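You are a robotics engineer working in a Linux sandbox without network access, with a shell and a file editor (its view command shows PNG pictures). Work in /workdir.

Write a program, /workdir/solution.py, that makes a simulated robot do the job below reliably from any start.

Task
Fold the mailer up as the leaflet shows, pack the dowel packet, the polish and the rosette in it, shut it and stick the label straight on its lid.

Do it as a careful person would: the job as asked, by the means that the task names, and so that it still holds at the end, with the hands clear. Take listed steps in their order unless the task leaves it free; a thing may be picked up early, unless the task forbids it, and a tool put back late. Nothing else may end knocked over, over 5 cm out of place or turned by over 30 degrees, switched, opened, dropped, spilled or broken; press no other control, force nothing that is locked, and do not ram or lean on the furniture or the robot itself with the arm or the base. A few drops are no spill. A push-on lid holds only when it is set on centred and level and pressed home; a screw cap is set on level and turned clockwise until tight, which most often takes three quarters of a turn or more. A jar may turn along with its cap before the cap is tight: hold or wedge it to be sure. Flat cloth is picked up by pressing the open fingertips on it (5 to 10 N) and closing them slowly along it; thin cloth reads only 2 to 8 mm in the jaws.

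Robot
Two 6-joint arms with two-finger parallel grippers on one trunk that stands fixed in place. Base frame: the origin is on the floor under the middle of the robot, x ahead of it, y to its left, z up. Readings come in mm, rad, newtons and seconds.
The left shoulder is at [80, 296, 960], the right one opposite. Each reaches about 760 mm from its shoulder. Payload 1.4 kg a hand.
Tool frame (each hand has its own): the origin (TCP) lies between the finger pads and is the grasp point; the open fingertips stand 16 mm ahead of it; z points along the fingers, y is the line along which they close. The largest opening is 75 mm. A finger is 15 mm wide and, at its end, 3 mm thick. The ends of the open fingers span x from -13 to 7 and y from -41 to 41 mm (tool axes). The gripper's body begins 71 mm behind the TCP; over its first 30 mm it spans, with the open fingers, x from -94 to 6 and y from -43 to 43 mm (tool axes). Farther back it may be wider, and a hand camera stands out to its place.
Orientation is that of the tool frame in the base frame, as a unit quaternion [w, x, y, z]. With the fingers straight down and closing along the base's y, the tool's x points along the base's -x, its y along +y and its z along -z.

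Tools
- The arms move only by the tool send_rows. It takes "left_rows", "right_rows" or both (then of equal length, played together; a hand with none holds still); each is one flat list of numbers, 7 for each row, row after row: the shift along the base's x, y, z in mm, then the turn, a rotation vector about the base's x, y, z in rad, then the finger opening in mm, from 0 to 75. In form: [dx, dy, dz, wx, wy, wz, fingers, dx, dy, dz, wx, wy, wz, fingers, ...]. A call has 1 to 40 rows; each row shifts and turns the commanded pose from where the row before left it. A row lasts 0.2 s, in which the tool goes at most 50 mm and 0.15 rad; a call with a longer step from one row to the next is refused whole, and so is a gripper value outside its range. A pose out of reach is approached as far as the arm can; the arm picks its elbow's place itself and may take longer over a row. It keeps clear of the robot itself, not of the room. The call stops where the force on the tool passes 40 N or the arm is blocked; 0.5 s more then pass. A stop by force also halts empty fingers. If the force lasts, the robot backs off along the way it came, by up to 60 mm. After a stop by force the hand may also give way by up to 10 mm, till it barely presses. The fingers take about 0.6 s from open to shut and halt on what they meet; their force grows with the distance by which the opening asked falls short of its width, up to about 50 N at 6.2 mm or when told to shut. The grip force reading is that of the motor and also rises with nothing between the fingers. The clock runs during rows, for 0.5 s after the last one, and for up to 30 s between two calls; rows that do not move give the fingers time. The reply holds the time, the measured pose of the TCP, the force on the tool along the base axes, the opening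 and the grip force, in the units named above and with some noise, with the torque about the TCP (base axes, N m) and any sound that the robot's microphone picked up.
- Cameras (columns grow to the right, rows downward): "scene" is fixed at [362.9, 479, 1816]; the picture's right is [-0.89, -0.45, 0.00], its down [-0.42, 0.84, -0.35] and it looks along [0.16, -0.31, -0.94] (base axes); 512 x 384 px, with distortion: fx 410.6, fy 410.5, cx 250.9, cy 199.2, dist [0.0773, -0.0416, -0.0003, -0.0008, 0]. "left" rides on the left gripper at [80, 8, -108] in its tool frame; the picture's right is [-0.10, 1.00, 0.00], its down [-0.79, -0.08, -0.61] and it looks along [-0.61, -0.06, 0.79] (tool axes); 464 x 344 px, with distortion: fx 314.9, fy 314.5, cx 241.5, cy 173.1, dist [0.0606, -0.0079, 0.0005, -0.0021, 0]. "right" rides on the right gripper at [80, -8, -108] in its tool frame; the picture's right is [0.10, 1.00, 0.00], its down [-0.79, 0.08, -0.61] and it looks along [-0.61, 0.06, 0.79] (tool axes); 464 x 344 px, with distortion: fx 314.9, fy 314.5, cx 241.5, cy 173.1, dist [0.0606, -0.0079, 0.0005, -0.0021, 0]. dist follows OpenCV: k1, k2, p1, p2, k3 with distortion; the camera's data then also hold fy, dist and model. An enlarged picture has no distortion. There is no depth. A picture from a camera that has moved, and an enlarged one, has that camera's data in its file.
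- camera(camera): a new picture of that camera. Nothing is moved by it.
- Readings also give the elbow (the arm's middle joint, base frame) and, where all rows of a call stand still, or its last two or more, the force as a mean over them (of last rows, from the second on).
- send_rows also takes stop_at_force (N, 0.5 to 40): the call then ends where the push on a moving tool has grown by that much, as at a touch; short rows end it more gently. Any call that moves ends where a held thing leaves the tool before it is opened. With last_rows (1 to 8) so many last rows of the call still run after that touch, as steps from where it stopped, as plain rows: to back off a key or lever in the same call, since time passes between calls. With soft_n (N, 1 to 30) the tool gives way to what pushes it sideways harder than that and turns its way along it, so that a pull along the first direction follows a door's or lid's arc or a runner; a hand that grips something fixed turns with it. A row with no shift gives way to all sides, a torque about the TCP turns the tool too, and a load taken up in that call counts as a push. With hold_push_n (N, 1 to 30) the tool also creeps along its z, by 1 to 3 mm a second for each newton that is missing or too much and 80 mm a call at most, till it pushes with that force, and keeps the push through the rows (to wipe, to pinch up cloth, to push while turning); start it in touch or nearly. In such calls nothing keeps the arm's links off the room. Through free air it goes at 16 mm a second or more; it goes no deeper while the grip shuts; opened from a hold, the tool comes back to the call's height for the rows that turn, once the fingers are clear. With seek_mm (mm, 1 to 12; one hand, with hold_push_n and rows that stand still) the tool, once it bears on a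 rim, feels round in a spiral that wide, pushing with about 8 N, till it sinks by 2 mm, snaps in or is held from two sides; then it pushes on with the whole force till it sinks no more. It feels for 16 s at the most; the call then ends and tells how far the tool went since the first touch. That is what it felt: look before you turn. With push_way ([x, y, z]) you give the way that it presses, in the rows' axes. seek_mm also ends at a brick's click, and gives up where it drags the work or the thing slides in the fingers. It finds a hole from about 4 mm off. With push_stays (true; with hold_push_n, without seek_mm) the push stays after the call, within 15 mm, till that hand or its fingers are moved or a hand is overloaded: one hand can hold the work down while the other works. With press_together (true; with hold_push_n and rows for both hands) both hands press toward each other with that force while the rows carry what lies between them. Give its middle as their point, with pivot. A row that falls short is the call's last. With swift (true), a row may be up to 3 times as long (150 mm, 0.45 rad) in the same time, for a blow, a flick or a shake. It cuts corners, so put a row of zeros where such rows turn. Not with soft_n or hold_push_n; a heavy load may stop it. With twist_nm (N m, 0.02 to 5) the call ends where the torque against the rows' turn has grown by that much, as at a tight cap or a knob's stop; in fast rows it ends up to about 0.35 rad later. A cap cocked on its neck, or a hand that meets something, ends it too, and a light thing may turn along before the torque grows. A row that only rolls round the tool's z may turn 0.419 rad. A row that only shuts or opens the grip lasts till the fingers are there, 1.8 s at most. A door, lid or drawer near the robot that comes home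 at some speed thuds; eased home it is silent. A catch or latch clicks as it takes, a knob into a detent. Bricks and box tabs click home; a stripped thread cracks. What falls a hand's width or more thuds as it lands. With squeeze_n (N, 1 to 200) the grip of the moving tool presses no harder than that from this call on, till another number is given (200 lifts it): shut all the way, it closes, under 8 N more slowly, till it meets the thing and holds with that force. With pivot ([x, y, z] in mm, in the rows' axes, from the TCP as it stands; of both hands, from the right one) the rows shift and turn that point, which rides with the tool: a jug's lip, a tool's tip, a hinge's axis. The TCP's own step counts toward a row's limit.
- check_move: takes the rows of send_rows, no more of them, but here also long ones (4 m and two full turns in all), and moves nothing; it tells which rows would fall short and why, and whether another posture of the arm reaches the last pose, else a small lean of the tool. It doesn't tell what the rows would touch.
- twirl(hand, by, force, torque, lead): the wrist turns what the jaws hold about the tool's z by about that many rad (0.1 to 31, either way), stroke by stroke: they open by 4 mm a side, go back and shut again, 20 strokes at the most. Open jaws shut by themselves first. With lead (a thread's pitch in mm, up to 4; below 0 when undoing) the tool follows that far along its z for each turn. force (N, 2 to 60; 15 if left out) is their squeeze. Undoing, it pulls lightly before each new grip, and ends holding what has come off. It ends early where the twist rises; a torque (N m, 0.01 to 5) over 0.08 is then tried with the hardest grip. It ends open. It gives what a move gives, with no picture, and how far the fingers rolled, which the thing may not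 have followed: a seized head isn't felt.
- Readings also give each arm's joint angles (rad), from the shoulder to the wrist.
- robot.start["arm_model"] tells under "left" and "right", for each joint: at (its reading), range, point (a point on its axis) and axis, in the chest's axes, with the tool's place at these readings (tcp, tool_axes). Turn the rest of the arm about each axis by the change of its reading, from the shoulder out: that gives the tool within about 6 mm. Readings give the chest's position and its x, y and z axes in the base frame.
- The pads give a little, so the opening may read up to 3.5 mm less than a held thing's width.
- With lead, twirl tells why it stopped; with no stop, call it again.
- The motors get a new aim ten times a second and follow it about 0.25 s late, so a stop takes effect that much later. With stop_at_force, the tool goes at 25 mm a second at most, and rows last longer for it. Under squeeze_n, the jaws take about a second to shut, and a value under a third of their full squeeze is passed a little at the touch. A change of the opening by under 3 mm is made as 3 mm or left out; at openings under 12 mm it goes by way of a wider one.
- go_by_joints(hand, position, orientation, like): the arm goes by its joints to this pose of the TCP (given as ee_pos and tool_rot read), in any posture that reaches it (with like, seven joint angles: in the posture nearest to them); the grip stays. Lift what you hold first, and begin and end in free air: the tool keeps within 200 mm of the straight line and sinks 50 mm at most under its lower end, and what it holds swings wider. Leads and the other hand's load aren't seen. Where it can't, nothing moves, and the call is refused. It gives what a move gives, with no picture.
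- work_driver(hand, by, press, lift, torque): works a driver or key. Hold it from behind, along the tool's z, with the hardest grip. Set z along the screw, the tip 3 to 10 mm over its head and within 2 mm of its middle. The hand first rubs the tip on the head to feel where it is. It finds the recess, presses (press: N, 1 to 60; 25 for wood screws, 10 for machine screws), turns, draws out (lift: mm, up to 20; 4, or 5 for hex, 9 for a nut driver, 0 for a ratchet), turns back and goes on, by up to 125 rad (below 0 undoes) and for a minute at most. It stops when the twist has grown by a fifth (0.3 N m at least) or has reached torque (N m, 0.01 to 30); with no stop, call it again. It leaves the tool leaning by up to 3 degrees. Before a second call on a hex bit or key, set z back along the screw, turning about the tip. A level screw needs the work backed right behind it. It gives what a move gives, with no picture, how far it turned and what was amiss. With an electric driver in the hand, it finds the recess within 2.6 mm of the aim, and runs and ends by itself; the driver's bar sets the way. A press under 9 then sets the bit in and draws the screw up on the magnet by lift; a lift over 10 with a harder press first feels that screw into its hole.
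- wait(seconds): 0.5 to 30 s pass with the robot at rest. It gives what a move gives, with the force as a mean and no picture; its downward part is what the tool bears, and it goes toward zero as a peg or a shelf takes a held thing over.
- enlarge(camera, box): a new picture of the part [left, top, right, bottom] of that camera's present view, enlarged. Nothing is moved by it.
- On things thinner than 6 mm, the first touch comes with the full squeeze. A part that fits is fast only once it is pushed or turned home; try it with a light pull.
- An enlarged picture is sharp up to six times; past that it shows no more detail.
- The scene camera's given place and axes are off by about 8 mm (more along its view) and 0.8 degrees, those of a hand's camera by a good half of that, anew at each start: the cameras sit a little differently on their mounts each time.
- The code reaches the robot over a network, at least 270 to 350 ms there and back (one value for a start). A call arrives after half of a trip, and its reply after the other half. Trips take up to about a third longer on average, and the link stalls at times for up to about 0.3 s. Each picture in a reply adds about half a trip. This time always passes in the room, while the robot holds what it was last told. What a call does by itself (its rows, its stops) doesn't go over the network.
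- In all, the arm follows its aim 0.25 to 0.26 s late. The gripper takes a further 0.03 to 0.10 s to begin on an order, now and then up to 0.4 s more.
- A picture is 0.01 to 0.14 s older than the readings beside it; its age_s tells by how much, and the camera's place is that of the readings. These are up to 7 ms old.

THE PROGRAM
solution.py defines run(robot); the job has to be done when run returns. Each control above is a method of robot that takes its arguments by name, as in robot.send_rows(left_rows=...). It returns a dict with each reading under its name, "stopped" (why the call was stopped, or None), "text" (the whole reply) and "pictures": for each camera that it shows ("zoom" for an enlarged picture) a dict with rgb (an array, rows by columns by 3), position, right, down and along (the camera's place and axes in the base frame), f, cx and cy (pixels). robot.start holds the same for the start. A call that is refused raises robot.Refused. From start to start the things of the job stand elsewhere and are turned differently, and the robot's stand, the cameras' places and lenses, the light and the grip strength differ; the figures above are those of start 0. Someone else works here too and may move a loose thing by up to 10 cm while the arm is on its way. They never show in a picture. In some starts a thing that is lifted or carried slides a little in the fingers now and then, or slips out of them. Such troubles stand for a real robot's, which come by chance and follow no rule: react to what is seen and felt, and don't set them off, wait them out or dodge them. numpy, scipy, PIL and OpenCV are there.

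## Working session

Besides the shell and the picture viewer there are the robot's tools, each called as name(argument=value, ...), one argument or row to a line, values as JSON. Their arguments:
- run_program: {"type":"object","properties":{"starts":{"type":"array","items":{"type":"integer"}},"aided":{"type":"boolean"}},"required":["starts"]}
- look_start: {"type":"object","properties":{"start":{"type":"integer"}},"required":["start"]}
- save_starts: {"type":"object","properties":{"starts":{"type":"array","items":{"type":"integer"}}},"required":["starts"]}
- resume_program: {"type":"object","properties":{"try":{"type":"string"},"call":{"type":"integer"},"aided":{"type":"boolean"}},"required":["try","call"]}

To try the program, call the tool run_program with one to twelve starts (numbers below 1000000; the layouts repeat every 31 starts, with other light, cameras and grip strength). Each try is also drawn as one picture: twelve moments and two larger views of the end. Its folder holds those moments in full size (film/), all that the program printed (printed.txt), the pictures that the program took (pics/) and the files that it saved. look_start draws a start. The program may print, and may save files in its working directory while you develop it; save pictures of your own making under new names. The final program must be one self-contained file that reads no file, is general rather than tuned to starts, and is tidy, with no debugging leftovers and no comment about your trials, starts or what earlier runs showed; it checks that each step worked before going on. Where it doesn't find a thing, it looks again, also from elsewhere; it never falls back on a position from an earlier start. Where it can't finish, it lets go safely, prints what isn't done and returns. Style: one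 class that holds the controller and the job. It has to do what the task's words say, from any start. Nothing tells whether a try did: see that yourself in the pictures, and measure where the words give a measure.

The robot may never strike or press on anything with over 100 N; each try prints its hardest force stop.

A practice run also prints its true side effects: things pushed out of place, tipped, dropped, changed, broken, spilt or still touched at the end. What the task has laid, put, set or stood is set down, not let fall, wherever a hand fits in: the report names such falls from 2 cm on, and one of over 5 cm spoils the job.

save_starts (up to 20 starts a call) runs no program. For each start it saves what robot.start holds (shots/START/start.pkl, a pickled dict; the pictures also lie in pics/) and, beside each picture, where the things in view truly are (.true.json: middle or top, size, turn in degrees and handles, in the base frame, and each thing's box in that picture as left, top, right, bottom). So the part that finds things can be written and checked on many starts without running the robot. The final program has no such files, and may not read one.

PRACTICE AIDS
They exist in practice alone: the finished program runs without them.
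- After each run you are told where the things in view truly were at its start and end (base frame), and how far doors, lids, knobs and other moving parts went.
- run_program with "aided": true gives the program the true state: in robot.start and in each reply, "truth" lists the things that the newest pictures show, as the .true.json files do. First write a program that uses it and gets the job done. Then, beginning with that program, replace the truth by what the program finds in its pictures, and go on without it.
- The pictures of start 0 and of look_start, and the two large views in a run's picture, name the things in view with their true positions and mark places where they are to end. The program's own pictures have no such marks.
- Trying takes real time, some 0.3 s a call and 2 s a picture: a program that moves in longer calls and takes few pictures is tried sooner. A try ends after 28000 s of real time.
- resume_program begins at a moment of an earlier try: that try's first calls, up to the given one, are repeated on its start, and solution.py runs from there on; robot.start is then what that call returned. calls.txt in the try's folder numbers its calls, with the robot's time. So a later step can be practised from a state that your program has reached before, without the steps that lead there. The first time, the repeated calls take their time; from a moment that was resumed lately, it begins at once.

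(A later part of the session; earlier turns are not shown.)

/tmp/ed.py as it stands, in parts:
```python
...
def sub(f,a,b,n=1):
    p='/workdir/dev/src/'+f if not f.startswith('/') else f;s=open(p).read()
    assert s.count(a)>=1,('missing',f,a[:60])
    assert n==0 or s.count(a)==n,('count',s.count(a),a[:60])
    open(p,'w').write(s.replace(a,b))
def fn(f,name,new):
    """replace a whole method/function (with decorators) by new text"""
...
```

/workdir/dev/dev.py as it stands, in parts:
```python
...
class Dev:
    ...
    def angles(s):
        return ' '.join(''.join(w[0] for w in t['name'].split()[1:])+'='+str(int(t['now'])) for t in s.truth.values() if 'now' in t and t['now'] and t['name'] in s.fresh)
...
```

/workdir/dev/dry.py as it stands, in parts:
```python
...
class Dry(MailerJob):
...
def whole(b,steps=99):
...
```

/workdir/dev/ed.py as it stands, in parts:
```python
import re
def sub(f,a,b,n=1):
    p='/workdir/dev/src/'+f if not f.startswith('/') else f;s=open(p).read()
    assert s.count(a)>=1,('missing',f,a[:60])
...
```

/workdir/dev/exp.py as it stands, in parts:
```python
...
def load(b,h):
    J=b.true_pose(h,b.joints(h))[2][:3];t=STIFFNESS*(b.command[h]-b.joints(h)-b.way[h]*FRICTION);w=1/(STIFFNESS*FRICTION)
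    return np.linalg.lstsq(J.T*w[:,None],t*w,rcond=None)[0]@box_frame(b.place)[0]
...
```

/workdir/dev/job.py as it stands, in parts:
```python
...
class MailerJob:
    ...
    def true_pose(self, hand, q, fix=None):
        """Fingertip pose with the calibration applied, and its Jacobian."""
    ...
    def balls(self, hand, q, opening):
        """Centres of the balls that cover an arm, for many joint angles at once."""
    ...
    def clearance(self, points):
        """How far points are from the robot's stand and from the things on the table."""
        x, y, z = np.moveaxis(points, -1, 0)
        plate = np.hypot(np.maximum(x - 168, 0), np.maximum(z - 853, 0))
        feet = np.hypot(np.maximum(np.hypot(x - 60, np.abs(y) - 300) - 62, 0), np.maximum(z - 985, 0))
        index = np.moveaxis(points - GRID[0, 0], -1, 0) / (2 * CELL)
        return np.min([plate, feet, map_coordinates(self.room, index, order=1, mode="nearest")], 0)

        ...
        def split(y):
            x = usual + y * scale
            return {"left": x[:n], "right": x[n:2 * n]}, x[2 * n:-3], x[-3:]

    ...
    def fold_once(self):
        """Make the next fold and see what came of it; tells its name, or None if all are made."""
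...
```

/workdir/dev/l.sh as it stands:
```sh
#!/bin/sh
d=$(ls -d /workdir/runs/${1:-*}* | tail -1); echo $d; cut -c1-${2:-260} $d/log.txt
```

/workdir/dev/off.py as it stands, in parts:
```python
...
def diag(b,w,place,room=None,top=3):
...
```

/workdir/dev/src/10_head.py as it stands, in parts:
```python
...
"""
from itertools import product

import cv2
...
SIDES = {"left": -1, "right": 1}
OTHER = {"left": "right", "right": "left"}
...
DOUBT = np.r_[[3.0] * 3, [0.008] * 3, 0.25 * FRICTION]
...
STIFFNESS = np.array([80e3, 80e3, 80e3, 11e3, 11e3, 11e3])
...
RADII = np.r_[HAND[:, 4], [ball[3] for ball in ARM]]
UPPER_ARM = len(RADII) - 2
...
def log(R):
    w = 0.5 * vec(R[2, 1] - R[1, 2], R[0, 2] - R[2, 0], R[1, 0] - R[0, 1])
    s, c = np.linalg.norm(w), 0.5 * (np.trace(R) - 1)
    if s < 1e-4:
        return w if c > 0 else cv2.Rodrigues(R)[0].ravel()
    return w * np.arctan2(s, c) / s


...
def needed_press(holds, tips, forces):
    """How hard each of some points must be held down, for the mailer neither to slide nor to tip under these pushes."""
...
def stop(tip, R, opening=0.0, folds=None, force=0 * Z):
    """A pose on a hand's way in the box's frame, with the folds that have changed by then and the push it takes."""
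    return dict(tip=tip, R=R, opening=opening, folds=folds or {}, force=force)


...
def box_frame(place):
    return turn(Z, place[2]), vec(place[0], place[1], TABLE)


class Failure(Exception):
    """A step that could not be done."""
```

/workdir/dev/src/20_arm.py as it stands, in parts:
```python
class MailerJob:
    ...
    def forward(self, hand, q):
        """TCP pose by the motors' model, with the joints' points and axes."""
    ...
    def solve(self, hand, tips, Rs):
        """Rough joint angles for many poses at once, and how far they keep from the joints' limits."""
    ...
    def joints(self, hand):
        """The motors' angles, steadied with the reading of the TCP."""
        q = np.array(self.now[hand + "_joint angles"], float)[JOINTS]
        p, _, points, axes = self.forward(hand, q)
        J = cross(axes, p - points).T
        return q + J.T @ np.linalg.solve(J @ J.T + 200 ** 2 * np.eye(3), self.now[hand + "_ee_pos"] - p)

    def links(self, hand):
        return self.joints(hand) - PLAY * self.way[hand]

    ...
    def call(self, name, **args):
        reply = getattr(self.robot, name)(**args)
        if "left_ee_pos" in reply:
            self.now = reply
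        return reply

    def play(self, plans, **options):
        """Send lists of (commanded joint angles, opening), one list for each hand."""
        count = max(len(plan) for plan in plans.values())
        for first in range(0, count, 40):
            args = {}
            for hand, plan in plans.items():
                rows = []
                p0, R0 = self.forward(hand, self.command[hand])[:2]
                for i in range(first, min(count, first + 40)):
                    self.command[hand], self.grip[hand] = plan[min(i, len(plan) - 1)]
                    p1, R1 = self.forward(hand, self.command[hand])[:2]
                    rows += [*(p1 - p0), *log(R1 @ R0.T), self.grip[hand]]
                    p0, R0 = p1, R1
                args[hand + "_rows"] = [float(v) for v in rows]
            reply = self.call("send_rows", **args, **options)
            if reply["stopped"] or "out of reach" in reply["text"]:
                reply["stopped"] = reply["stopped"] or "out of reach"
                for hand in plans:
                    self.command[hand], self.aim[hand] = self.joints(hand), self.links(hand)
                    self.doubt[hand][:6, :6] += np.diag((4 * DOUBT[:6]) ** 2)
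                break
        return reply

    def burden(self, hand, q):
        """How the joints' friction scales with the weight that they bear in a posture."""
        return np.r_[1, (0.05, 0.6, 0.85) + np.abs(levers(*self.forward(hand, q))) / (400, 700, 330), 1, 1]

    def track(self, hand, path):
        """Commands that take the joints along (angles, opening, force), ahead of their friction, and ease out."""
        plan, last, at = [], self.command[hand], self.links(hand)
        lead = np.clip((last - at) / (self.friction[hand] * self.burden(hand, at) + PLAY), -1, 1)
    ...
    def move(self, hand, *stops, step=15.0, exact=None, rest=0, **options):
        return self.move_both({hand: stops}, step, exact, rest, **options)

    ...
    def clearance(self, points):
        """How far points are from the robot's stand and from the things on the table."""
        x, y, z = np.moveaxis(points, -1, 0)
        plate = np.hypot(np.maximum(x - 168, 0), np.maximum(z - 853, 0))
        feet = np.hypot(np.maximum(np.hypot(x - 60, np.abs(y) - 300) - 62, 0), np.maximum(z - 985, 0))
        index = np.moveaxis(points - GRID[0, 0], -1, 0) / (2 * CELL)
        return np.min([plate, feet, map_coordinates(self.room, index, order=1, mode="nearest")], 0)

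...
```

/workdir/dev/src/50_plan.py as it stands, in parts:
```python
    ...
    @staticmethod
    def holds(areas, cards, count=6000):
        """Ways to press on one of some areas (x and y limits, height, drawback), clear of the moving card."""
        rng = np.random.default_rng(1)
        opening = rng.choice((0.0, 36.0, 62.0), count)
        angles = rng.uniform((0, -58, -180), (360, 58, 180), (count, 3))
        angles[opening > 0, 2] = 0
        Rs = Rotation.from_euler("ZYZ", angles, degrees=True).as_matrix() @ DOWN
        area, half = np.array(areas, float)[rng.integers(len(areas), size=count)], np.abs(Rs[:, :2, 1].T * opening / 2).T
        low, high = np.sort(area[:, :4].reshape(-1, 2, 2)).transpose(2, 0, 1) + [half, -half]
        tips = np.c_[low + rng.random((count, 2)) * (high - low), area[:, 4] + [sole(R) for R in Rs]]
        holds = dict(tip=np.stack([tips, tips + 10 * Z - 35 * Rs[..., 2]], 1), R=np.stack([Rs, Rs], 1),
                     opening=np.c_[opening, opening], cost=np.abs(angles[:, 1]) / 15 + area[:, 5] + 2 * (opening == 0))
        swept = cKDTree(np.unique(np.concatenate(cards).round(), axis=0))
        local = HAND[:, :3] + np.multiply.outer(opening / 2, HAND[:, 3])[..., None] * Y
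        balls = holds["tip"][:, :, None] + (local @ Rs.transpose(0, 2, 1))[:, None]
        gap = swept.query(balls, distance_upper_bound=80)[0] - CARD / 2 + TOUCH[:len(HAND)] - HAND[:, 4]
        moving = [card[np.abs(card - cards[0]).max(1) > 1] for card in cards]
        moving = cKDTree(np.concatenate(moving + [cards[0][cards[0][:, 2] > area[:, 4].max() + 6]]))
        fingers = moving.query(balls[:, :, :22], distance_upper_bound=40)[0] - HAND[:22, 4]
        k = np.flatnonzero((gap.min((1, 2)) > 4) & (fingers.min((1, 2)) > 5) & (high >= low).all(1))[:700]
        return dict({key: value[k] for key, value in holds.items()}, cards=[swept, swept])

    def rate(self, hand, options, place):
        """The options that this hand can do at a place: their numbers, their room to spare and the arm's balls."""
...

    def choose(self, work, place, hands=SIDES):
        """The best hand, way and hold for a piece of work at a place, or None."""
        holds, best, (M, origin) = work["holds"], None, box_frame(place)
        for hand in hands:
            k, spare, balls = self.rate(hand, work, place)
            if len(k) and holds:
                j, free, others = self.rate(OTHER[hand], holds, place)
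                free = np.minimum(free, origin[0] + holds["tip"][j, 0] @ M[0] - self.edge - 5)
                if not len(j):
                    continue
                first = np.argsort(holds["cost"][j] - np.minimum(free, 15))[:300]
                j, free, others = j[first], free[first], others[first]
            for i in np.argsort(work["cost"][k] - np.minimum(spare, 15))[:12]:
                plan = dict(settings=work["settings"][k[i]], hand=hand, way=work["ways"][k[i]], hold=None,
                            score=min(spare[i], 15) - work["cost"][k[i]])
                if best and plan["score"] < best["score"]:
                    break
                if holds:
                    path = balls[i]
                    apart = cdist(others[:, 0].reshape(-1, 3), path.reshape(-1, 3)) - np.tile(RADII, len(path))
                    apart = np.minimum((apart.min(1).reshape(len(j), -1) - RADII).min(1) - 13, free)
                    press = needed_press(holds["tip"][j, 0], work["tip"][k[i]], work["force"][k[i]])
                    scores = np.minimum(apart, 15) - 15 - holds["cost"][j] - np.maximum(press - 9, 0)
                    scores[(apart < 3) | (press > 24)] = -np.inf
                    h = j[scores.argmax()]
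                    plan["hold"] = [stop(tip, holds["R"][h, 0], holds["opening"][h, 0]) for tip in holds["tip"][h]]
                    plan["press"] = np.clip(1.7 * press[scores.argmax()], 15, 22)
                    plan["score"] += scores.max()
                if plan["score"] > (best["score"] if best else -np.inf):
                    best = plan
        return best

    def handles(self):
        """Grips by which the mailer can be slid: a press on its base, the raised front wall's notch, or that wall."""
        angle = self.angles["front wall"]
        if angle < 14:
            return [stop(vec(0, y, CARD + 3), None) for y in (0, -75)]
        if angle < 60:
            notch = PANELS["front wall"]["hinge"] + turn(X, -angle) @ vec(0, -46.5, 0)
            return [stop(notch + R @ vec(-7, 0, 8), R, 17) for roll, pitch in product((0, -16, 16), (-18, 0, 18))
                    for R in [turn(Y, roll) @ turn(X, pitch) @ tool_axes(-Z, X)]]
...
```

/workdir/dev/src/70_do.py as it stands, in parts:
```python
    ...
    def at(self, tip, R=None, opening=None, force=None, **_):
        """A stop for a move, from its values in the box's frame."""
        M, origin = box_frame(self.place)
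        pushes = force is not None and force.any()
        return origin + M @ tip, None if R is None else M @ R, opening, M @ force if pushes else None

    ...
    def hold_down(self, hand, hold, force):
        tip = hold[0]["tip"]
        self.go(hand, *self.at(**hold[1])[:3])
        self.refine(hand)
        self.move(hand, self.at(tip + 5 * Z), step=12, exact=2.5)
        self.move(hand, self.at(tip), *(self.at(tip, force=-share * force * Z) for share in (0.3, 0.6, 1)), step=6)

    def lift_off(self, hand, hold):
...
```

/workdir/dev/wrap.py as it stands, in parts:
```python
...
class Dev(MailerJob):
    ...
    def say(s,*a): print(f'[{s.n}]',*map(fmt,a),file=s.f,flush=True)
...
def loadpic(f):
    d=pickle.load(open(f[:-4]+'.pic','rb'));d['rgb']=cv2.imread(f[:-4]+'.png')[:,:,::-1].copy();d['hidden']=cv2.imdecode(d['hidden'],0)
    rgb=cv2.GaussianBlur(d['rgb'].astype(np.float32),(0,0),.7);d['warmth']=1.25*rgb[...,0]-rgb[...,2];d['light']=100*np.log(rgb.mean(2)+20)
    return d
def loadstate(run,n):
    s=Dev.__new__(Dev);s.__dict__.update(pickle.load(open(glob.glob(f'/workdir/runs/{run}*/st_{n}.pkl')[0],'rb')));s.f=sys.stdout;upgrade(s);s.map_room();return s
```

```bash
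cd /workdir; sh dev/l.sh
```

```text
/workdir/runs/059_start20
[740] fold set the back wall upright 13.2
[740] plan left (0.0, 'left', -10, 50, -1) 13.2 [30.6, -19.9, 6.2] [-0.1, 0.4, -0.9] [-1.0, -0.3, 0.0] 62.0 15.0
[744] refine right [1.0, -0.5, -0.7] 102.9 196
[746] TEXT right hand out of reach, approached as far as the arm can: row 6 (row 6: the arm would meet the robot's body; short by 7.0 mm and 0.017 rad)
[746] hold r tipM [31.0, -25.7, 1.5] err [0.0, 0.0, 0.0] rerr 0.0 F [-1.7, 1.0, 11.6] g 61.7
[749] refine left [1.1, 1.1, -2.4] 73.1 152
[754] [74] plan [ 0.1 -0.4  0. ] extra [0. 0. 0.] l tipM [-107.9, 76.3, 110.7] err [0.2, -2.8, -1.2] rerr 1.0 F [-1.3, 2.9, -0.8] g 0.0
[755]  rfe=87 fw=79 row=0 rwt=0 rbe=93 bw=77 lwt=34 liw=69 lbe=88 lw=9 | in ([390.0, 59.0, 743.0], -98.0)
[756] [76] plan [ 0.1 -0.4  0. ] extra [0.  0.3 0.1] l tipM [-107.9, 72.9, 112.5] err [-0.1, -1.0, -0.4] rerr 0.8 F [-1.2, 3.2, -0.6] g 0.0
[757]  rfe=87 fw=79 row=0 rwt=0 rbe=93 bw=77 lwt=34 liw=69 lbe=88 lw=9 | in ([390.0, 59.0, 743.0], -98.0)
[758] [78] plan [ 0.1 -0.4  0. ] extra [0.  0.4 0.1] l tipM [-107.6, 67.8, 112.6] err [0.1, -1.4, -1.0] rerr 0.8 F [-0.3, 1.9, -0.1] g 0.0
[759]  rfe=87 fw=79 row=0 rwt=0 rbe=93 bw=77 lwt=34 liw=69 lbe=88 lw=9 | in ([390.0, 59.0, 743.0], -98.0)
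[760] [80] plan [ 0.1 -0.4 -0. ] extra [0.  0.5 0.2] l tipM [-107.4, 64.6, 113.6] err [0.1, 0.2, -0.5] rerr 0.2 F [-0.9, 2.1, -0.1] g 0.0
[761]  rfe=87 fw=79 row=0 rbe=93 bw=79 low=52 lwt=34 liw=69 lbe=88 lw=9 | in ([390.0, 59.0, 743.0], -98.0)
[762] [82] plan [ 0.1 -0.4 -0. ] extra [-0.1  0.4  0.3] l tipM [-107.2, 60.2, 114.7] err [0.1, 0.6, 0.1] rerr 0.2 F [-0.9, 2.2, -0.6] g 0.0
[763]  rfe=87 fw=79 row=0 rbe=93 bw=81 low=52 lwt=34 liw=69 lbe=88 lw=9 | in ([390.0, 59.0, 743.0], -98.0)
[764] [84] plan [ 0.1 -0.4 -0. ] extra [-0.1  0.3  0.4] l tipM [-107.0, 54.6, 114.9] err [0.1, -0.2, 0.3] rerr 0.2 F [-0.9, 2.0, -0.1] g 0.0
[765]  rfe=87 fw=79 row=0 rbe=93 bw=83 low=52 lwt=34 liw=69 lbe=88 lw=9 | in ([390.0, 59.0, 743.0], -98.0)
[766] [84] plan [ 0.1 -0.4 -0. ] extra [-0.1  0.4  0.3] l tipM [-105.5, 54.4, 115.0] err [1.7, -0.4, 0.3] rerr 0.3 F [0.0, 1.0, 0.3] g 0.0
[767]  rfe=87 fw=79 row=0 rbe=93 bw=83 low=52 lwt=34 liw=69 lbe=88 lw=9 | in ([390.0, 59.0, 743.0], -98.0)
[768] peek rfe=87 fw=79 row=0 rbe=93 bw=83 low=52 lwt=34 liw=69 lbe=88 lw=9 | in ([390.0, 59.0, 743.0], -98.0)
[772] TEXT right hand out of reach, approached as far as the arm can: row 3 (row 3: the arm would meet the robot's body; short by 7.0 mm and 0.017 rad)
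[772] MARK done t 2065.2
[775] match 1 82.4 347.9 []
[775] seen [370.5, 42.5, -95.4] fw=78 bw=81 l=16 lfe=96 rfe=79 lbe=98 rbe=95 lw=11 low=52 lwt=30 liw=85 | true  (([375.0, 44.0, 743.0], -95.0), ([371.0, 44.0, 741.0], -95.0)) 1.3
[775] MARK set the back wall upright t 2077.2
[775] fold set the front wall upright 11.7
[775] plan left (0.0, 75, (45, 20), 0, 1) 11.7 [131.0, -5.5, 5.3] [-0.3, -0.1, -0.9] [-0.3, 1.0, -0.0] 36.0 15.0
[777] refine right [-0.7, 0.3, 0.6] 98.0 122
[779] hold r tipM [135.8, -7.8, 0.3] err [4.8, -2.3, -5.0] rerr 1.3 F [0.9, -0.0, 18.3] g 35.6
[782] refine left [-0.5, -0.3, -0.1] 74.2 153
[786] [78] plan [0.  0.1 0. ] extra [0. 0. 0.] l tipM [-76.1, -64.8, 39.3] err [-1.1, -1.9, 0.1] rerr 0.3 F [-1.8, -1.2, 0.6] g 0.0
[787]  rfe=76 fw=78 rwt=0 riw=0 lfe=89 rbe=93 low=52 lwt=34 liw=69 | in ([375.0, 44.0, 743.0], -95.0)
[788] [82] plan [0.  0.2 0. ] extra [ 0.   0.8 -0.8] l tipM [-74.4, -59.7, 39.5] err [0.6, 0.4, -0.4] rerr 0.3 F [-1.5, -1.4, 0.3] g 0.0
[789]  rfe=76 fw=81 rwt=0 riw=0 lfe=89 rbe=93 low=52 lwt=34 liw=69 | in ([375.0, 44.0, 743.0], -95.0)
[790] [87] plan [0.  0.5 0. ] extra [-0.   0.5 -0.4] l tipM [-74.7, -56.0, 39.8] err [0.3, 0.4, -0.8] rerr 0.4 F [-1.1, -2.2, 0.9] g 0.0
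[791]  rfe=76 fw=86 rwt=0 riw=0 lfe=89 rbe=93 low=52 lwt=34 liw=69 | in ([375.0, 44.0, 743.0], -95.0)
[792] [93] plan [ 0.   0.8 -0. ] extra [-0.   0.1  0.2] l tipM [-74.7, -53.1, 40.3] err [0.3, -0.7, -0.5] rerr 0.4 F [-1.0, -1.9, 0.5] g 0.0
[793]  rfe=76 fw=90 row=0 rwt=0 riw=0 lfe=89 rbe=93 low=52 lwt=34 liw=69 | in ([375.0, 44.0, 743.0], -95.0)
[794] [93] plan [ 0.   0.8 -0. ] extra [-0.1  0.2  0.2] l tipM [-74.4, -52.3, 41.2] err [0.6, 0.1, 0.4] rerr 0.5 F [0.5, -1.1, -1.1] g 0.0
[795]  rfe=76 fw=91 row=0 rwt=0 riw=0 lfe=89 rbe=93 low=52 lwt=34 liw=69 | in ([375.0, 44.0, 743.0], -95.0)
[796] peek rfe=76 fw=91 row=0 rwt=0 riw=0 lfe=89 rbe=93 low=52 lwt=34 liw=69 | in ([375.0, 44.0, 743.0], -95.0)
[800] MARK done t 2137.6
[802] match 1 94.2 375.0 []
[802] seen [370.4, 42.4, -95.5] fw=83 bw=81 l=16 lfe=97 rfe=79 lbe=100 rbe=95 lw=10 low=52 lwt=30 liw=84 | true  (([375.0, 44.0, 743.0], -95.0), ([371.0, 44.0, 742.0], -95.0)) 0.3
[802] MARK set the front wall upright t 2144.6
```

```bash
cd /workdir; cat > /tmp/t.py <<'E'
import sys,re; sys.path.insert(0,'/workdir/dev')
from dry import *
b=loadstate('058',740)
def show(h,q,w):
    B=b.balls(h,q,w);g=(b.clearance(B)-RADII)[:UPPER_ARM]
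    for k in np.argsort(g)[:3]: print('   ',g[k].round(),(HAND[k].tolist() if k<len(HAND) else ARM[k-len(HAND)]),B[k].round())
p=loadpic('/workdir/runs/059_start20/p0755s.pic');q=p['poses']['right'][3];print(q.round(2));show('right',q,62)
fix=b.fix;b.fix={h:0*fix[h] for h in SIDES};show('right',q,62)
J=b.true_pose('right',q)[2][:3];show('right',q+J.T@(-5*Z)/STIFFNESS,62)
b=loadstate('054',2);D=sum([pickle.load(open(f,'rb')) for f in glob.glob('/workdir/runs/05[46]_start0/guard.pkl')],[])
for A,pa,pb,t in D:
    if 'body' in t:
        i=int(re.search(r'rows? (\d+)',t).group(1))-1;h=t.split()[0];print(t[:60],i,h==A);show(h,(pa if h==A else pb)[i],30.)
E
python3 /tmp/t.py; grep -n "^74[4-7]\|^77[0-3]" runs/059_start20/calls.txt | cut -c1-200
```

```text
[0.96 0.68 1.84 0.19 1.89 0.84]
    31.0 [84.0, 0.0, -127.0, 0.0, 26.0] [225.  15. 820.]
    65.0 [58.0, 0.0, -130.0, 0.0, 13.0] [246.  18. 834.]
    84.0 [35.0, 0.0, -133.0, 0.0, 13.0] [265.  20. 847.]
    17.0 [84.0, 0.0, -127.0, 0.0, 26.0] [211.  39. 823.]
    52.0 [58.0, 0.0, -130.0, 0.0, 13.0] [233.  39. 839.]
    70.0 [35.0, 0.0, -133.0, 0.0, 13.0] [251.  39. 852.]
    7.0 [84.0, 0.0, -127.0, 0.0, 26.0] [201.  26. 813.]
    42.0 [58.0, 0.0, -130.0, 0.0, 13.0] [223.  27. 827.]
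    61.0 [35.0, 0.0, -133.0, 0.0, 13.0] [242.  28. 840.]
right hand would fall short: row 37, 38, 39, 40 (row 37: the 36 False
    1.0 [84.0, 0.0, -127.0, 0.0, 26.0] [103. 223. 897.]
    11.0 (2, 1.0, 64, 44) [ 146.  248. 1024.]
    28.0 [58.0, 0.0, -130.0, 0.0, 13.0] [116. 214. 918.]
left hand would fall short: row 37, 38, 39, 40 (row 37: the  36 False
    16.0 [84.0, 0.0, -127.0, 0.0, 26.0] [ 108. -208.  897.]
    18.0 [-9.0, 40.0, -101.0, 0.0, 17.0] [ 167. -122.  888.]
    27.0 [-10.0, 12.0, -80.0, 1.0, 15.0] [ 188. -135.  890.]
right hand would fall short: row 36, 37, 38, 39, 40 (row 36: 35 False
    1.0 [84.0, 0.0, -127.0, 0.0, 26.0] [108. 224. 893.]
    34.0 [58.0, 0.0, -130.0, 0.0, 13.0] [121. 209. 909.]
    42.0 [-9.0, -40.0, -101.0, 0.0, 17.0] [186. 157. 909.]
right hand would fall short: row 40 (row 40: the arm would m 39 False
    16.0 [-78.0, 12.0, -82.0, 1.0, 15.0] [180. 210. 882.]
    21.0 [-50.0, 9.0, -66.0, 1.0, 13.0] [200. 193. 863.]
    25.0 [-44.0, 12.0, -80.0, 1.0, 15.0] [201. 185. 876.]
744:744 2010.3 s camera
745:745 2013.1 s send_rows
746:746 2015.1 s send_rows
747:747 2024.0 s send_rows
770:770 2062.3 s send_rows
771:771 2063.7 s send_rows
772:772 2065.2 s send_rows
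773:773 2074.2 s send_rows
```

View /workdir/runs/059_start20/film.png

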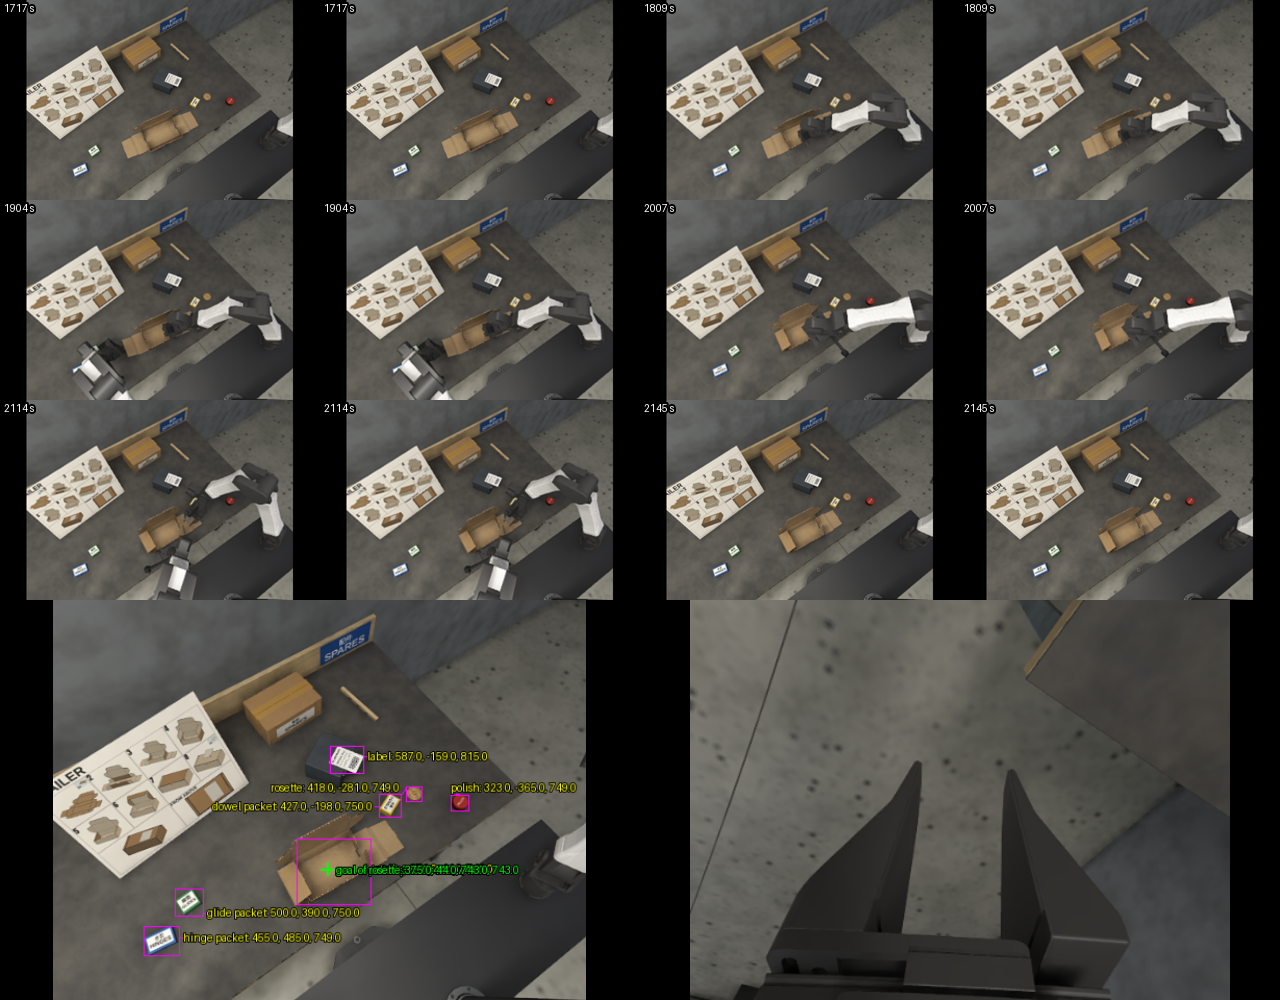

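```bash
cd /workdir; grep -rh "STOPPED\|TEXT" runs/0[2-5]*/log.txt | sed 's/^\[[0-9]*\] //' | sed 's/[0-9.]\+/N/g' | sort | uniq -c | sort -rn | head -30 | cut -c1-260; ls runs/059_start20/pics | head -3; grep -n "stopped in" -r dev/*.py runs/*/printed.txt | head -5 | cut -c1-250
```

```text
     23 TEXT stops so far: N, the hardest at N N
     12 TEXT right_mean force: [N, -N, N]
     10 TEXT left joints allow a turn about the tool's z of: [N, -N]
      9 TEXT left hand out of reach, approached as far as the arm can: row N (row N: the arm would meet the robot's body; short by N mm and N rad)
      7 TEXT right hand out of reach, approached as far as the arm can: row N (row N: the arm would meet the other arm; short by N mm and N rad)
      5 TEXT stopped in row N (left hand): the force on the tool passed its limit at N N (the readings are from after the stop); the commanded pose is now the measured one
      5 STOPPED stopped in row N (left hand): the force on the tool passed its limit at N N (the readings are from after the stop); the commanded pose is now the measured one
      4 TEXT left joints allow a turn about the tool's z of: [N, N]
      4 TEXT left hand out of reach, approached as far as the arm can: row N (row N: joint N at its end (N is at the shoulder); short by N mm and N rad)
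      3 TEXT right joints allow a turn about the tool's z of: [N, -N]
      3 TEXT left_mean force: [N, N, N]
      2 TEXT right hand out of reach, approached as far as the arm can: row N (row N: the arm would meet the robot's body; short by N mm and N rad)
      2 TEXT left_mean force: [N, N, -N]
      2 TEXT left_mean force: [N, -N, N]
      2 TEXT left_mean force: [-N, N, N]
      2 STOPPED stopped in row N (left hand): the arm was blocked (hand on something outside); the commanded pose is now the measured one
      1 TEXT right_mean force: [N, N, N]
      1 TEXT left_mean force: [N, -N, -N]
      1 TEXT left_mean force: [-N, N, -N]
      1 TEXT left_mean force: [-N, -N, N]
      1 TEXT left_mean force: [-N, -N, -N]
      1 STOPPED stopped in row N (right hand): the arm was blocked; the commanded pose is now the measured one
822_left.json
822_left.png
827_right.json
dev/wrap.py:45:            if name=='send_rows' and l.split(':')[0] not in STD and 'joints allow' not in l and 'mean force' not in l and 'stops so far' not in l and 'stopped in' not in l: s.say('TEXT',l[:300])
```

```bash
cd /workdir/dev; cat > /tmp/e1.py <<'E'
from ed import *
sub('10_head.py','from itertools import product\n','import re\nfrom itertools import product\n')
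fn('20_arm.py','play','''
    def play(self, plans, **options):
        """Send lists of (commanded joint angles, opening), one list for each hand."""
        count = max(len(plan) for plan in plans.values())
        for first in range(0, count, 40):
            args, commands = {}, {}
            for hand, plan in plans.items():
                rows, commands[hand] = [], [self.command[hand]]
                p0, R0 = self.forward(hand, self.command[hand])[:2]
                for i in range(first, min(count, first + 40)):
                    self.command[hand], self.grip[hand] = plan[min(i, len(plan) - 1)]
                    p1, R1 = self.forward(hand, self.command[hand])[:2]
                    rows += [*(p1 - p0), *log(R1 @ R0.T), self.grip[hand]]
                    commands[hand].append(self.command[hand])
                    p0, R0 = p1, R1
                args[hand + "_rows"] = [float(v) for v in rows]
            reply = self.call("send_rows", **args, **options)
            short = re.search(r"(\\w+) hand out of reach.*?row (\\d+).*?short by ([\\d.]+) mm", reply["text"])
            if reply["stopped"] or short:
                for hand in plans:
                    self.command[hand], self.aim[hand] = self.joints(hand), self.links(hand)
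                    self.doubt[hand][:6, :6] += np.diag((4 * DOUBT[:6]) ** 2)
                    if not reply["stopped"]:
                        a, b = commands[hand][int(short[2]) - 1:][:2]
                        length = np.linalg.norm(self.forward(hand, a)[0] - self.forward(hand, b)[0])
                        self.command[hand] = b + (a - b) * min((hand == short[1]) * float(short[3]) / (length + 0.1), 1)
                reply["stopped"] = reply["stopped"] or "out of reach"
                break
        return reply
''')
sub('20_arm.py','np.maximum(x - 168, 0), np.maximum(z - 853, 0)','np.maximum(x - 182, 0), np.maximum(z - 865, 0)')
sub('20_arm.py','np.abs(y) - 300) - 62, 0)','np.abs(y) - 300) - 76, 0)')
fn('50_plan.py','choose','''
    def choose(self, work, place, hands=SIDES):
        """The best hand, way and hold for a piece of work at a place, or None."""
        holds, best, (M, origin) = work["holds"], dict(score=-np.inf), box_frame(place)
        for hand in hands:
            k, spare, balls = self.rate(hand, work, place)
            if len(k) and holds:
                j, free, others = self.rate(OTHER[hand], holds, place)
                free = np.minimum(free, origin[0] + holds["tip"][j, 0] @ M[0] - self.edge - 5)
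                if not len(j):
                    continue
                first = np.argsort(holds["cost"][j] - np.minimum(free, 15))[:300]
                j, free, others = j[first], free[first], others[first]
            merits = np.minimum(spare, 15) - work["cost"][k]
            for i in np.argsort(-merits)[:12]:
                plan = dict(settings=work["settings"][k[i]], hand=hand, way=work["ways"][k[i]], score=merits[i])
                if merits[i] <= best["score"]:
                    break
                if not holds:
                    best = plan
                    continue
                path, radii = balls[i].reshape(-1, 3), np.tile(RADII, len(balls[i]))
                apart = (cdist(others[:, 0].reshape(-1, 3), path) - radii).min(1).reshape(len(j), -1)
                apart = np.minimum((apart - RADII).min(1) - 13, free)
                press = needed_press(holds["tip"][j, 0], work["tip"][k[i]], work["force"][k[i]])
                scores = merits[i] + np.minimum(apart, 15) - 15 - holds["cost"][j] - np.maximum(press - 9, 0)
                scores[(apart < 3) | (press > 24)] = -np.inf
                for n in np.argsort(-scores)[:8]:
                    if scores[n] <= best["score"]:
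                        break
                    hold = [stop(tip, holds["R"][j[n], 0], holds["opening"][j[n], 0]) for tip in holds["tip"][j[n]]]
                    force = np.clip(1.7 * press[n], 15, 22)
                    sunk = self.sunk(OTHER[hand], origin + M @ hold[0]["tip"], M @ hold[0]["R"], force)
                    if ((np.minimum(self.clearance(sunk), (cdist(sunk, path) - radii).min(1)) - RADII)[22:UPPER_ARM] > 0).all():
                        best = dict(plan, hold=hold, press=force, score=scores[n])
        return best if "way" in best else None

    def sunk(self, hand, tip, R, force):
        """The balls of an arm as it is commanded in order to press down: the robot keeps these clear of itself."""
        q = self.solve(hand, tip, R)[0]
        return self.balls(hand, q - force * self.true_pose(hand, q)[2][2] / STIFFNESS, 0.0)
''')
sub('70_do.py','''        self.move(hand, self.at(tip), *(self.at(tip, force=-share * force * Z) for share in (0.3, 0.6, 1)), step=6)
''','''        press = [self.at(tip, force=-share * force * Z) for share in (0, 0.3, 0.6, 1)]
        if self.move(hand, *press, step=6)["stopped"]:
            raise Failure(f"the {hand} hand cannot hold the mailer down")
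''')
sub('50_plan.py','count=6000','count=12000')
E
PYTHONPATH=. python3 /tmp/e1.py; sh build.sh; cat > /tmp/d1.py <<'E'
import sys; sys.path.insert(0,'/workdir/dev')
from dry import *
b=Dry(loadstate('059',802),quiet=False)
whole(b,5)
E
python3 /tmp/d1.py;  cd ..; cat > solution.py <<'E'
import sys; sys.path.insert(0,'/workdir/dev')
from exp import *
def run(robot):
    b=Dev(robot,('059',802))
    try:
        b.angles['lid']=13
        b.watching=1;b.fold_once()
    except Exception: b.say(traceback.format_exc())
E
```

```text
    fold roll the left outer wall -6.2
    plan left (3.3333333333333335, 12, 45, 35, -1) -6.2 [41.5, 10.3, 6.9] [-0.5, 0.3, -0.8] [0.1, -0.9, -0.3] 0.0 15.0
  rtlow:l -6    fold lift the right outer wall 0.4
    plan right (1.5, 27, -12, 1) 0.4 [-31.6, -7.6, 6.1] [0.3, 0.4, -0.9] [-0.3, 0.9, 0.3] 0.0 19.0
  ltrow:r 0    fold roll the right outer wall None
    best 125.2 2 40
    target [370.4, 132.4, -73.0] ('right', 7, array([370.44141223, 132.43578038, -72.95602131]))
    plan right (2.3333333333333335, 0, 45, -35, 1) -3.4 [-15.9, 6.7, 8.2] [0.6, 0.3, -0.7] [-0.4, 0.9, 0.1] 0.0 15.0
  rtrow:r -3 @1[370, 132, -73]    fold set the back wall upright 11.4
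    plan right (0.0, 'right', -10, 50, -1) 11.4 [-89.6, -27.1, 57.0] [-0.0, 0.1, -1.0] [0.9, 0.5, 0.0] 0.0 15.0
  stbwu:r 11  | 336s cpu 32
```

resume_program(
  try="059_start20",
  call=802,
  aided=true,
)

```text
start 20: the program ran to its end; ended at 2255 s after 44 calls; force stops 0; side effects: none; picture: runs/060_start20/film.png
truly, at the start (base frame, mm): mailer middle [453.0, 93.0, 741.0], turned -108.0 degrees; dowel packet middle [427.0, -198.0, 750.0], turned 113.0 degrees; mailer inside top [456.0, 92.0, 743.0], turned -108.0 degrees; polish middle [323.0, -365.0, 749.0], turned -75.0 degrees; rosette middle [418.0, -281.0, 749.0], turned 3.0 degrees; label middle [587.0, -159.0, 815.0], turned -59.0 degrees; mailer right front ear middle [346.0, 10.0, 741.0], turned to -0.0 degrees (shut 90.0, open 0.0); mailer front wall middle [378.0, 117.0, 741.0], turned to 0.0 degrees (shut 90.0, open 0.0); mailer right outer wall middle [416.0, -21.0, 741.0], turned to -0.0 degrees (shut 90.0, open 0.0); mailer right wall top middle [407.0, -49.0, 741.0], turned to -0.0 degrees (shut 90.0, open 0.0); mailer right inner wall middle [398.0, -77.0, 741.0], turned to 0.0 degrees (shut 90.0, open 0.0); mailer left front ear middle [413.0, 224.0, 741.0], turned to -0.0 degrees (shut 90.0, open 0.0); mailer right back ear middle [492.0, -37.0, 741.0], turned to 0.0 degrees (shut 90.0, open 0.0); mailer back wall middle [527.0, 70.0, 741.0], turned to -0.0 degrees (shut 90.0, open 0.0); mailer left outer wall middle [489.0, 208.0, 741.0], turned to -0.0 degrees (shut 90.0, open 0.0); label feeder middle [624.0, -137.0, 777.0], turned -59.0 degrees
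truly, at the end (base frame, mm): mailer middle [372.0, 44.0, 741.0], turned -95.0 degrees; dowel packet middle [427.0, -198.0, 750.0], turned 113.0 degrees; mailer inside top [375.0, 44.0, 743.0], turned -95.0 degrees; polish middle [323.0, -365.0, 749.0], turned -75.0 degrees; rosette middle [418.0, -281.0, 749.0], turned 3.0 degrees; label middle [587.0, -159.0, 815.0], turned -59.0 degrees; mailer left lid wing middle [426.0, 140.0, 845.0], turned to 9.5 degrees (shut 90.0, open 0.0); mailer left wall top middle [382.0, 169.0, 787.0], turned to 29.8 degrees (shut 90.0, open 0.0); mailer left inner wall middle [381.0, 147.0, 802.0], turned to 69.9 degrees (shut 90.0, open 0.0); mailer left outer wall middle [381.0, 153.0, 763.0], turned to 52.6 degrees (shut 90.0, open 0.0); mailer left front ear middle [347.0, 135.0, 769.0], turned to 92.5 degrees (shut 90.0, open 0.0); mailer tuck flap middle [414.0, 40.0, 917.0], turned to 1.1 degrees (shut 90.0, open 0.0); mailer lid middle [421.0, 40.0, 844.0], turned to 6.8 degrees (shut 90.0, open 0.0); mailer front wall middle [317.0, 49.0, 768.0], turned to 83.1 degrees (shut 90.0, open 0.0); mailer back wall middle [424.0, 39.0, 768.0], turned to 87.9 degrees (shut 90.0, open 0.0); glide packet middle [500.0, 390.0, 750.0], turned -86.0 degrees
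truly, parts that move: mailer right front ear turns from 90 (shut) to 0 (open) degrees: -0 at the start, -0 to 94.1 on the way, 76.5 at the end; mailer front wall turns from 90 (shut) to 0 (open) degrees: 0 at the start, 0 to 91.3 on the way, 83.1 at the end; mailer right outer wall turns from 90 (shut) to 0 (open) degrees: -0 at the start, -0 to 0.7 on the way, 0 at the end; mailer right wall top turns from 90 (shut) to 0 (open) degrees: -0 at the start, -0.1 to 0.3 on the way, 0.3 at the end; mailer right inner wall turns from 90 (shut) to 0 (open) degrees: 0 at the start, 0 to 0.1 on the way, 0.1 at the end; mailer left front ear turns from 90 (shut) to 0 (open) degrees: -0 at the start, -0 to 137.7 on the way, 92.5 at the end; mailer right back ear turns from 90 (shut) to 0 (open) degrees: 0 at the start, 0 to 93.2 on the way, 93.1 at the end; mailer back wall turns from 90 (shut) to 0 (open) degrees: -0 at the start, -0 to 92.6 on the way, 87.9 at the end
```

```bash
cd /workdir; sh dev/l.sh
```

```text
/workdir/runs/060_start20
[802] fold roll the left outer wall -3.8
[802] plan left (2.666666666666667, -12, 45, 25, -1) -3.8 [51.2, 19.3, 6.6] [-0.5, 0.2, -0.8] [0.1, -0.9, -0.3] 0.0 15.0
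[805] refine right [2.6, 1.3, 1.3] 85.4 142
[807] hold r tipM [54.8, 10.8, -0.7] err [3.6, -8.5, -7.4] rerr 1.7 F [0.4, -0.2, 17.8] g 0.0
[809] refine left [0.1, -1.4, -1.0] 72.2 125
[812] [52, 30, 84] plan [ 0.1  0.  -0.3] extra [0. 0. 0.] l tipM [-117.3, -12.9, 62.3] err [0.5, -0.9, -0.2] rerr 0.4 F [1.0, 0.3, 1.6] g 46.5
[813]  rfe=76 lfe=89 rbe=93 bw=82 low=49 lwt=35 liw=77 lbe=88 lw=9 | in ([375.0, 44.0, 743.0], -95.0)
[814] [62, 45, 85] plan [-0.2  0.  -0.9] extra [-0.1  0.1 -0. ] l tipM [-108.8, -14.2, 55.7] err [-0.7, -2.2, 4.0] rerr 0.3 F [-2.0, -4.0, 6.7] g 49.6
[815]  rfe=76 lfe=108 rbe=93 bw=84 low=60 lwt=39 liw=80 lbe=109 lw=9 | in ([375.0, 44.0, 743.0], -95.0)
[816] [71, 61, 86] plan [-1.2  0.  -1.5] extra [ 0.2  1.2 -2.5] l tipM [-99.9, -13.3, 53.3] err [1.6, -1.3, 13.6] rerr 1.0 F [-2.9, -7.8, 20.8] g 46.5
[817]  rfe=76 lfe=130 rbe=93 bw=90 low=68 lwt=39 liw=80 lbe=132 lw=9 | in ([375.0, 44.0, 743.0], -95.0)
[818] [81, 76, 88] plan [-1.8  0.  -0.9] extra [ 0.2  1.2 -2.8] l tipM [-94.1, -14.3, 49.2] err [3.7, -2.3, 19.6] rerr 1.4 F [-3.9, -9.6, 27.1] g 37.2
[819]  rfe=76 lfe=137 rbe=93 bw=92 low=70 lwt=39 liw=79 lbe=138 lw=9 | in ([375.0, 44.0, 743.0], -95.0)
[820] [90, 92, 89] plan [-2.1  0.   0. ] extra [ 0.2  1.1 -2.8] l tipM [-93.1, -13.7, 49.2] err [2.6, -1.7, 24.9] rerr 1.1 F [-4.0, -12.0, 30.4] g 34.7
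[821]  rfe=76 lfe=137 rbe=93 bw=92 low=74 lwt=16 liw=101 lbe=138 lw=9 | in ([375.0, 44.0, 743.0], -95.0)
[822] [90, 91, 89] plan [-2.  0.  0.] extra [ 0.2  1.1 -2.8] l tipM [-92.2, -14.0, 48.9] err [1.0, -2.0, 26.4] rerr 1.0 F [-5.0, -13.5, 33.4] g 34.4
[823]  rfe=76 lfe=137 rbe=93 bw=92 low=74 lwt=16 liw=101 lbe=137 lw=9 | in ([375.0, 44.0, 743.0], -95.0)
[824] [90, 90, 90] plan [-1.9  0.  -0. ] extra [ 0.2  1.1 -2.8] l tipM [-91.4, -14.1, 48.7] err [-0.7, -2.1, 28.1] rerr 1.0 F [-6.0, -13.1, 34.2] g 34.4
[825]  rfe=76 lfe=136 rbe=93 bw=92 low=74 lwt=16 liw=101 lbe=136 lw=9 | in ([375.0, 44.0, 743.0], -95.0)
[826] [90, 90, 90] plan [-1.9  0.  -0. ] extra [ 0.3  1.1 -2.8] l tipM [-93.5, -13.2, 48.6] err [-2.7, -1.2, 28.0] rerr 0.6 F [-2.3, -14.5, 33.4] g 34.4
[827]  rfe=76 lfe=135 rbe=93 bw=92 low=74 lwt=15 liw=102 lbe=135 lw=9 | in ([375.0, 44.0, 743.0], -95.0)
[828] pinched l tipM [-90.7, -13.8, 48.8] err [0.1, -1.8, 28.2] rerr 0.9 F [-4.5, -12.3, 32.1] g 34.4
[829] peek rfe=76 lfe=134 rbe=93 bw=92 low=75 lwt=15 liw=102 lbe=134 lw=9 | in ([375.0, 44.0, 743.0], -95.0)
[830] pressed l tipM [-89.6, -13.9, 52.6] err [1.0, -0.0, 3.8] rerr 0.9 F [-4.3, -0.3, 5.7] g 33.2
[831] peek rfe=76 lfe=134 rbe=93 bw=92 low=76 lwt=13 liw=103 lbe=134 lw=9 | in ([375.0, 44.0, 743.0], -95.0)
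[832] pressed l tipM [-91.8, -15.0, 51.9] err [-1.1, -1.2, 3.0] rerr 0.4 F [-1.5, -3.1, 23.2] g 31.9
[833] peek rfe=76 lfe=134 rbe=93 bw=92 low=76 lwt=13 liw=104 lbe=133 lw=9 | in ([375.0, 44.0, 743.0], -95.0)
[834] pressed l tipM [-95.1, -19.6, 46.6] err [-4.5, -5.8, -2.2] rerr 0.9 F [-1.4, -0.4, 26.0] g 31.6
[835] peek rfe=76 lfe=133 rbe=93 bw=92 low=76 lwt=13 liw=104 lbe=133 lw=9 | in ([375.0, 44.0, 743.0], -95.0)
[839] MARK done t 2228.6
[842] match 1 93.7 363.3 ['left inner wall', 'left wall top']
[844] match 2 79.7 454.9 ['left inner wall', 'left wall top']
[846] match 3 74.4 516.2 ['left inner wall', 'left wall top']
[846] seen [371.1, 41.9, -95.7] fw=83 bw=88 l=10 lfe=104 rfe=79 lbe=99 rbe=95 lw=12 low=54 lwt=22 liw=80 | true fw=83 lfe=92 bw=87 low=52 lwt=29 liw=69 lbe=88 lw=9 l=6 t=1 (([375.0, 44.0, 743.0], -95.0), ([372.0, 44.0, 741.0], -95.0)) 8.1
[846] MARK roll the left outer wall t 2254.2
```

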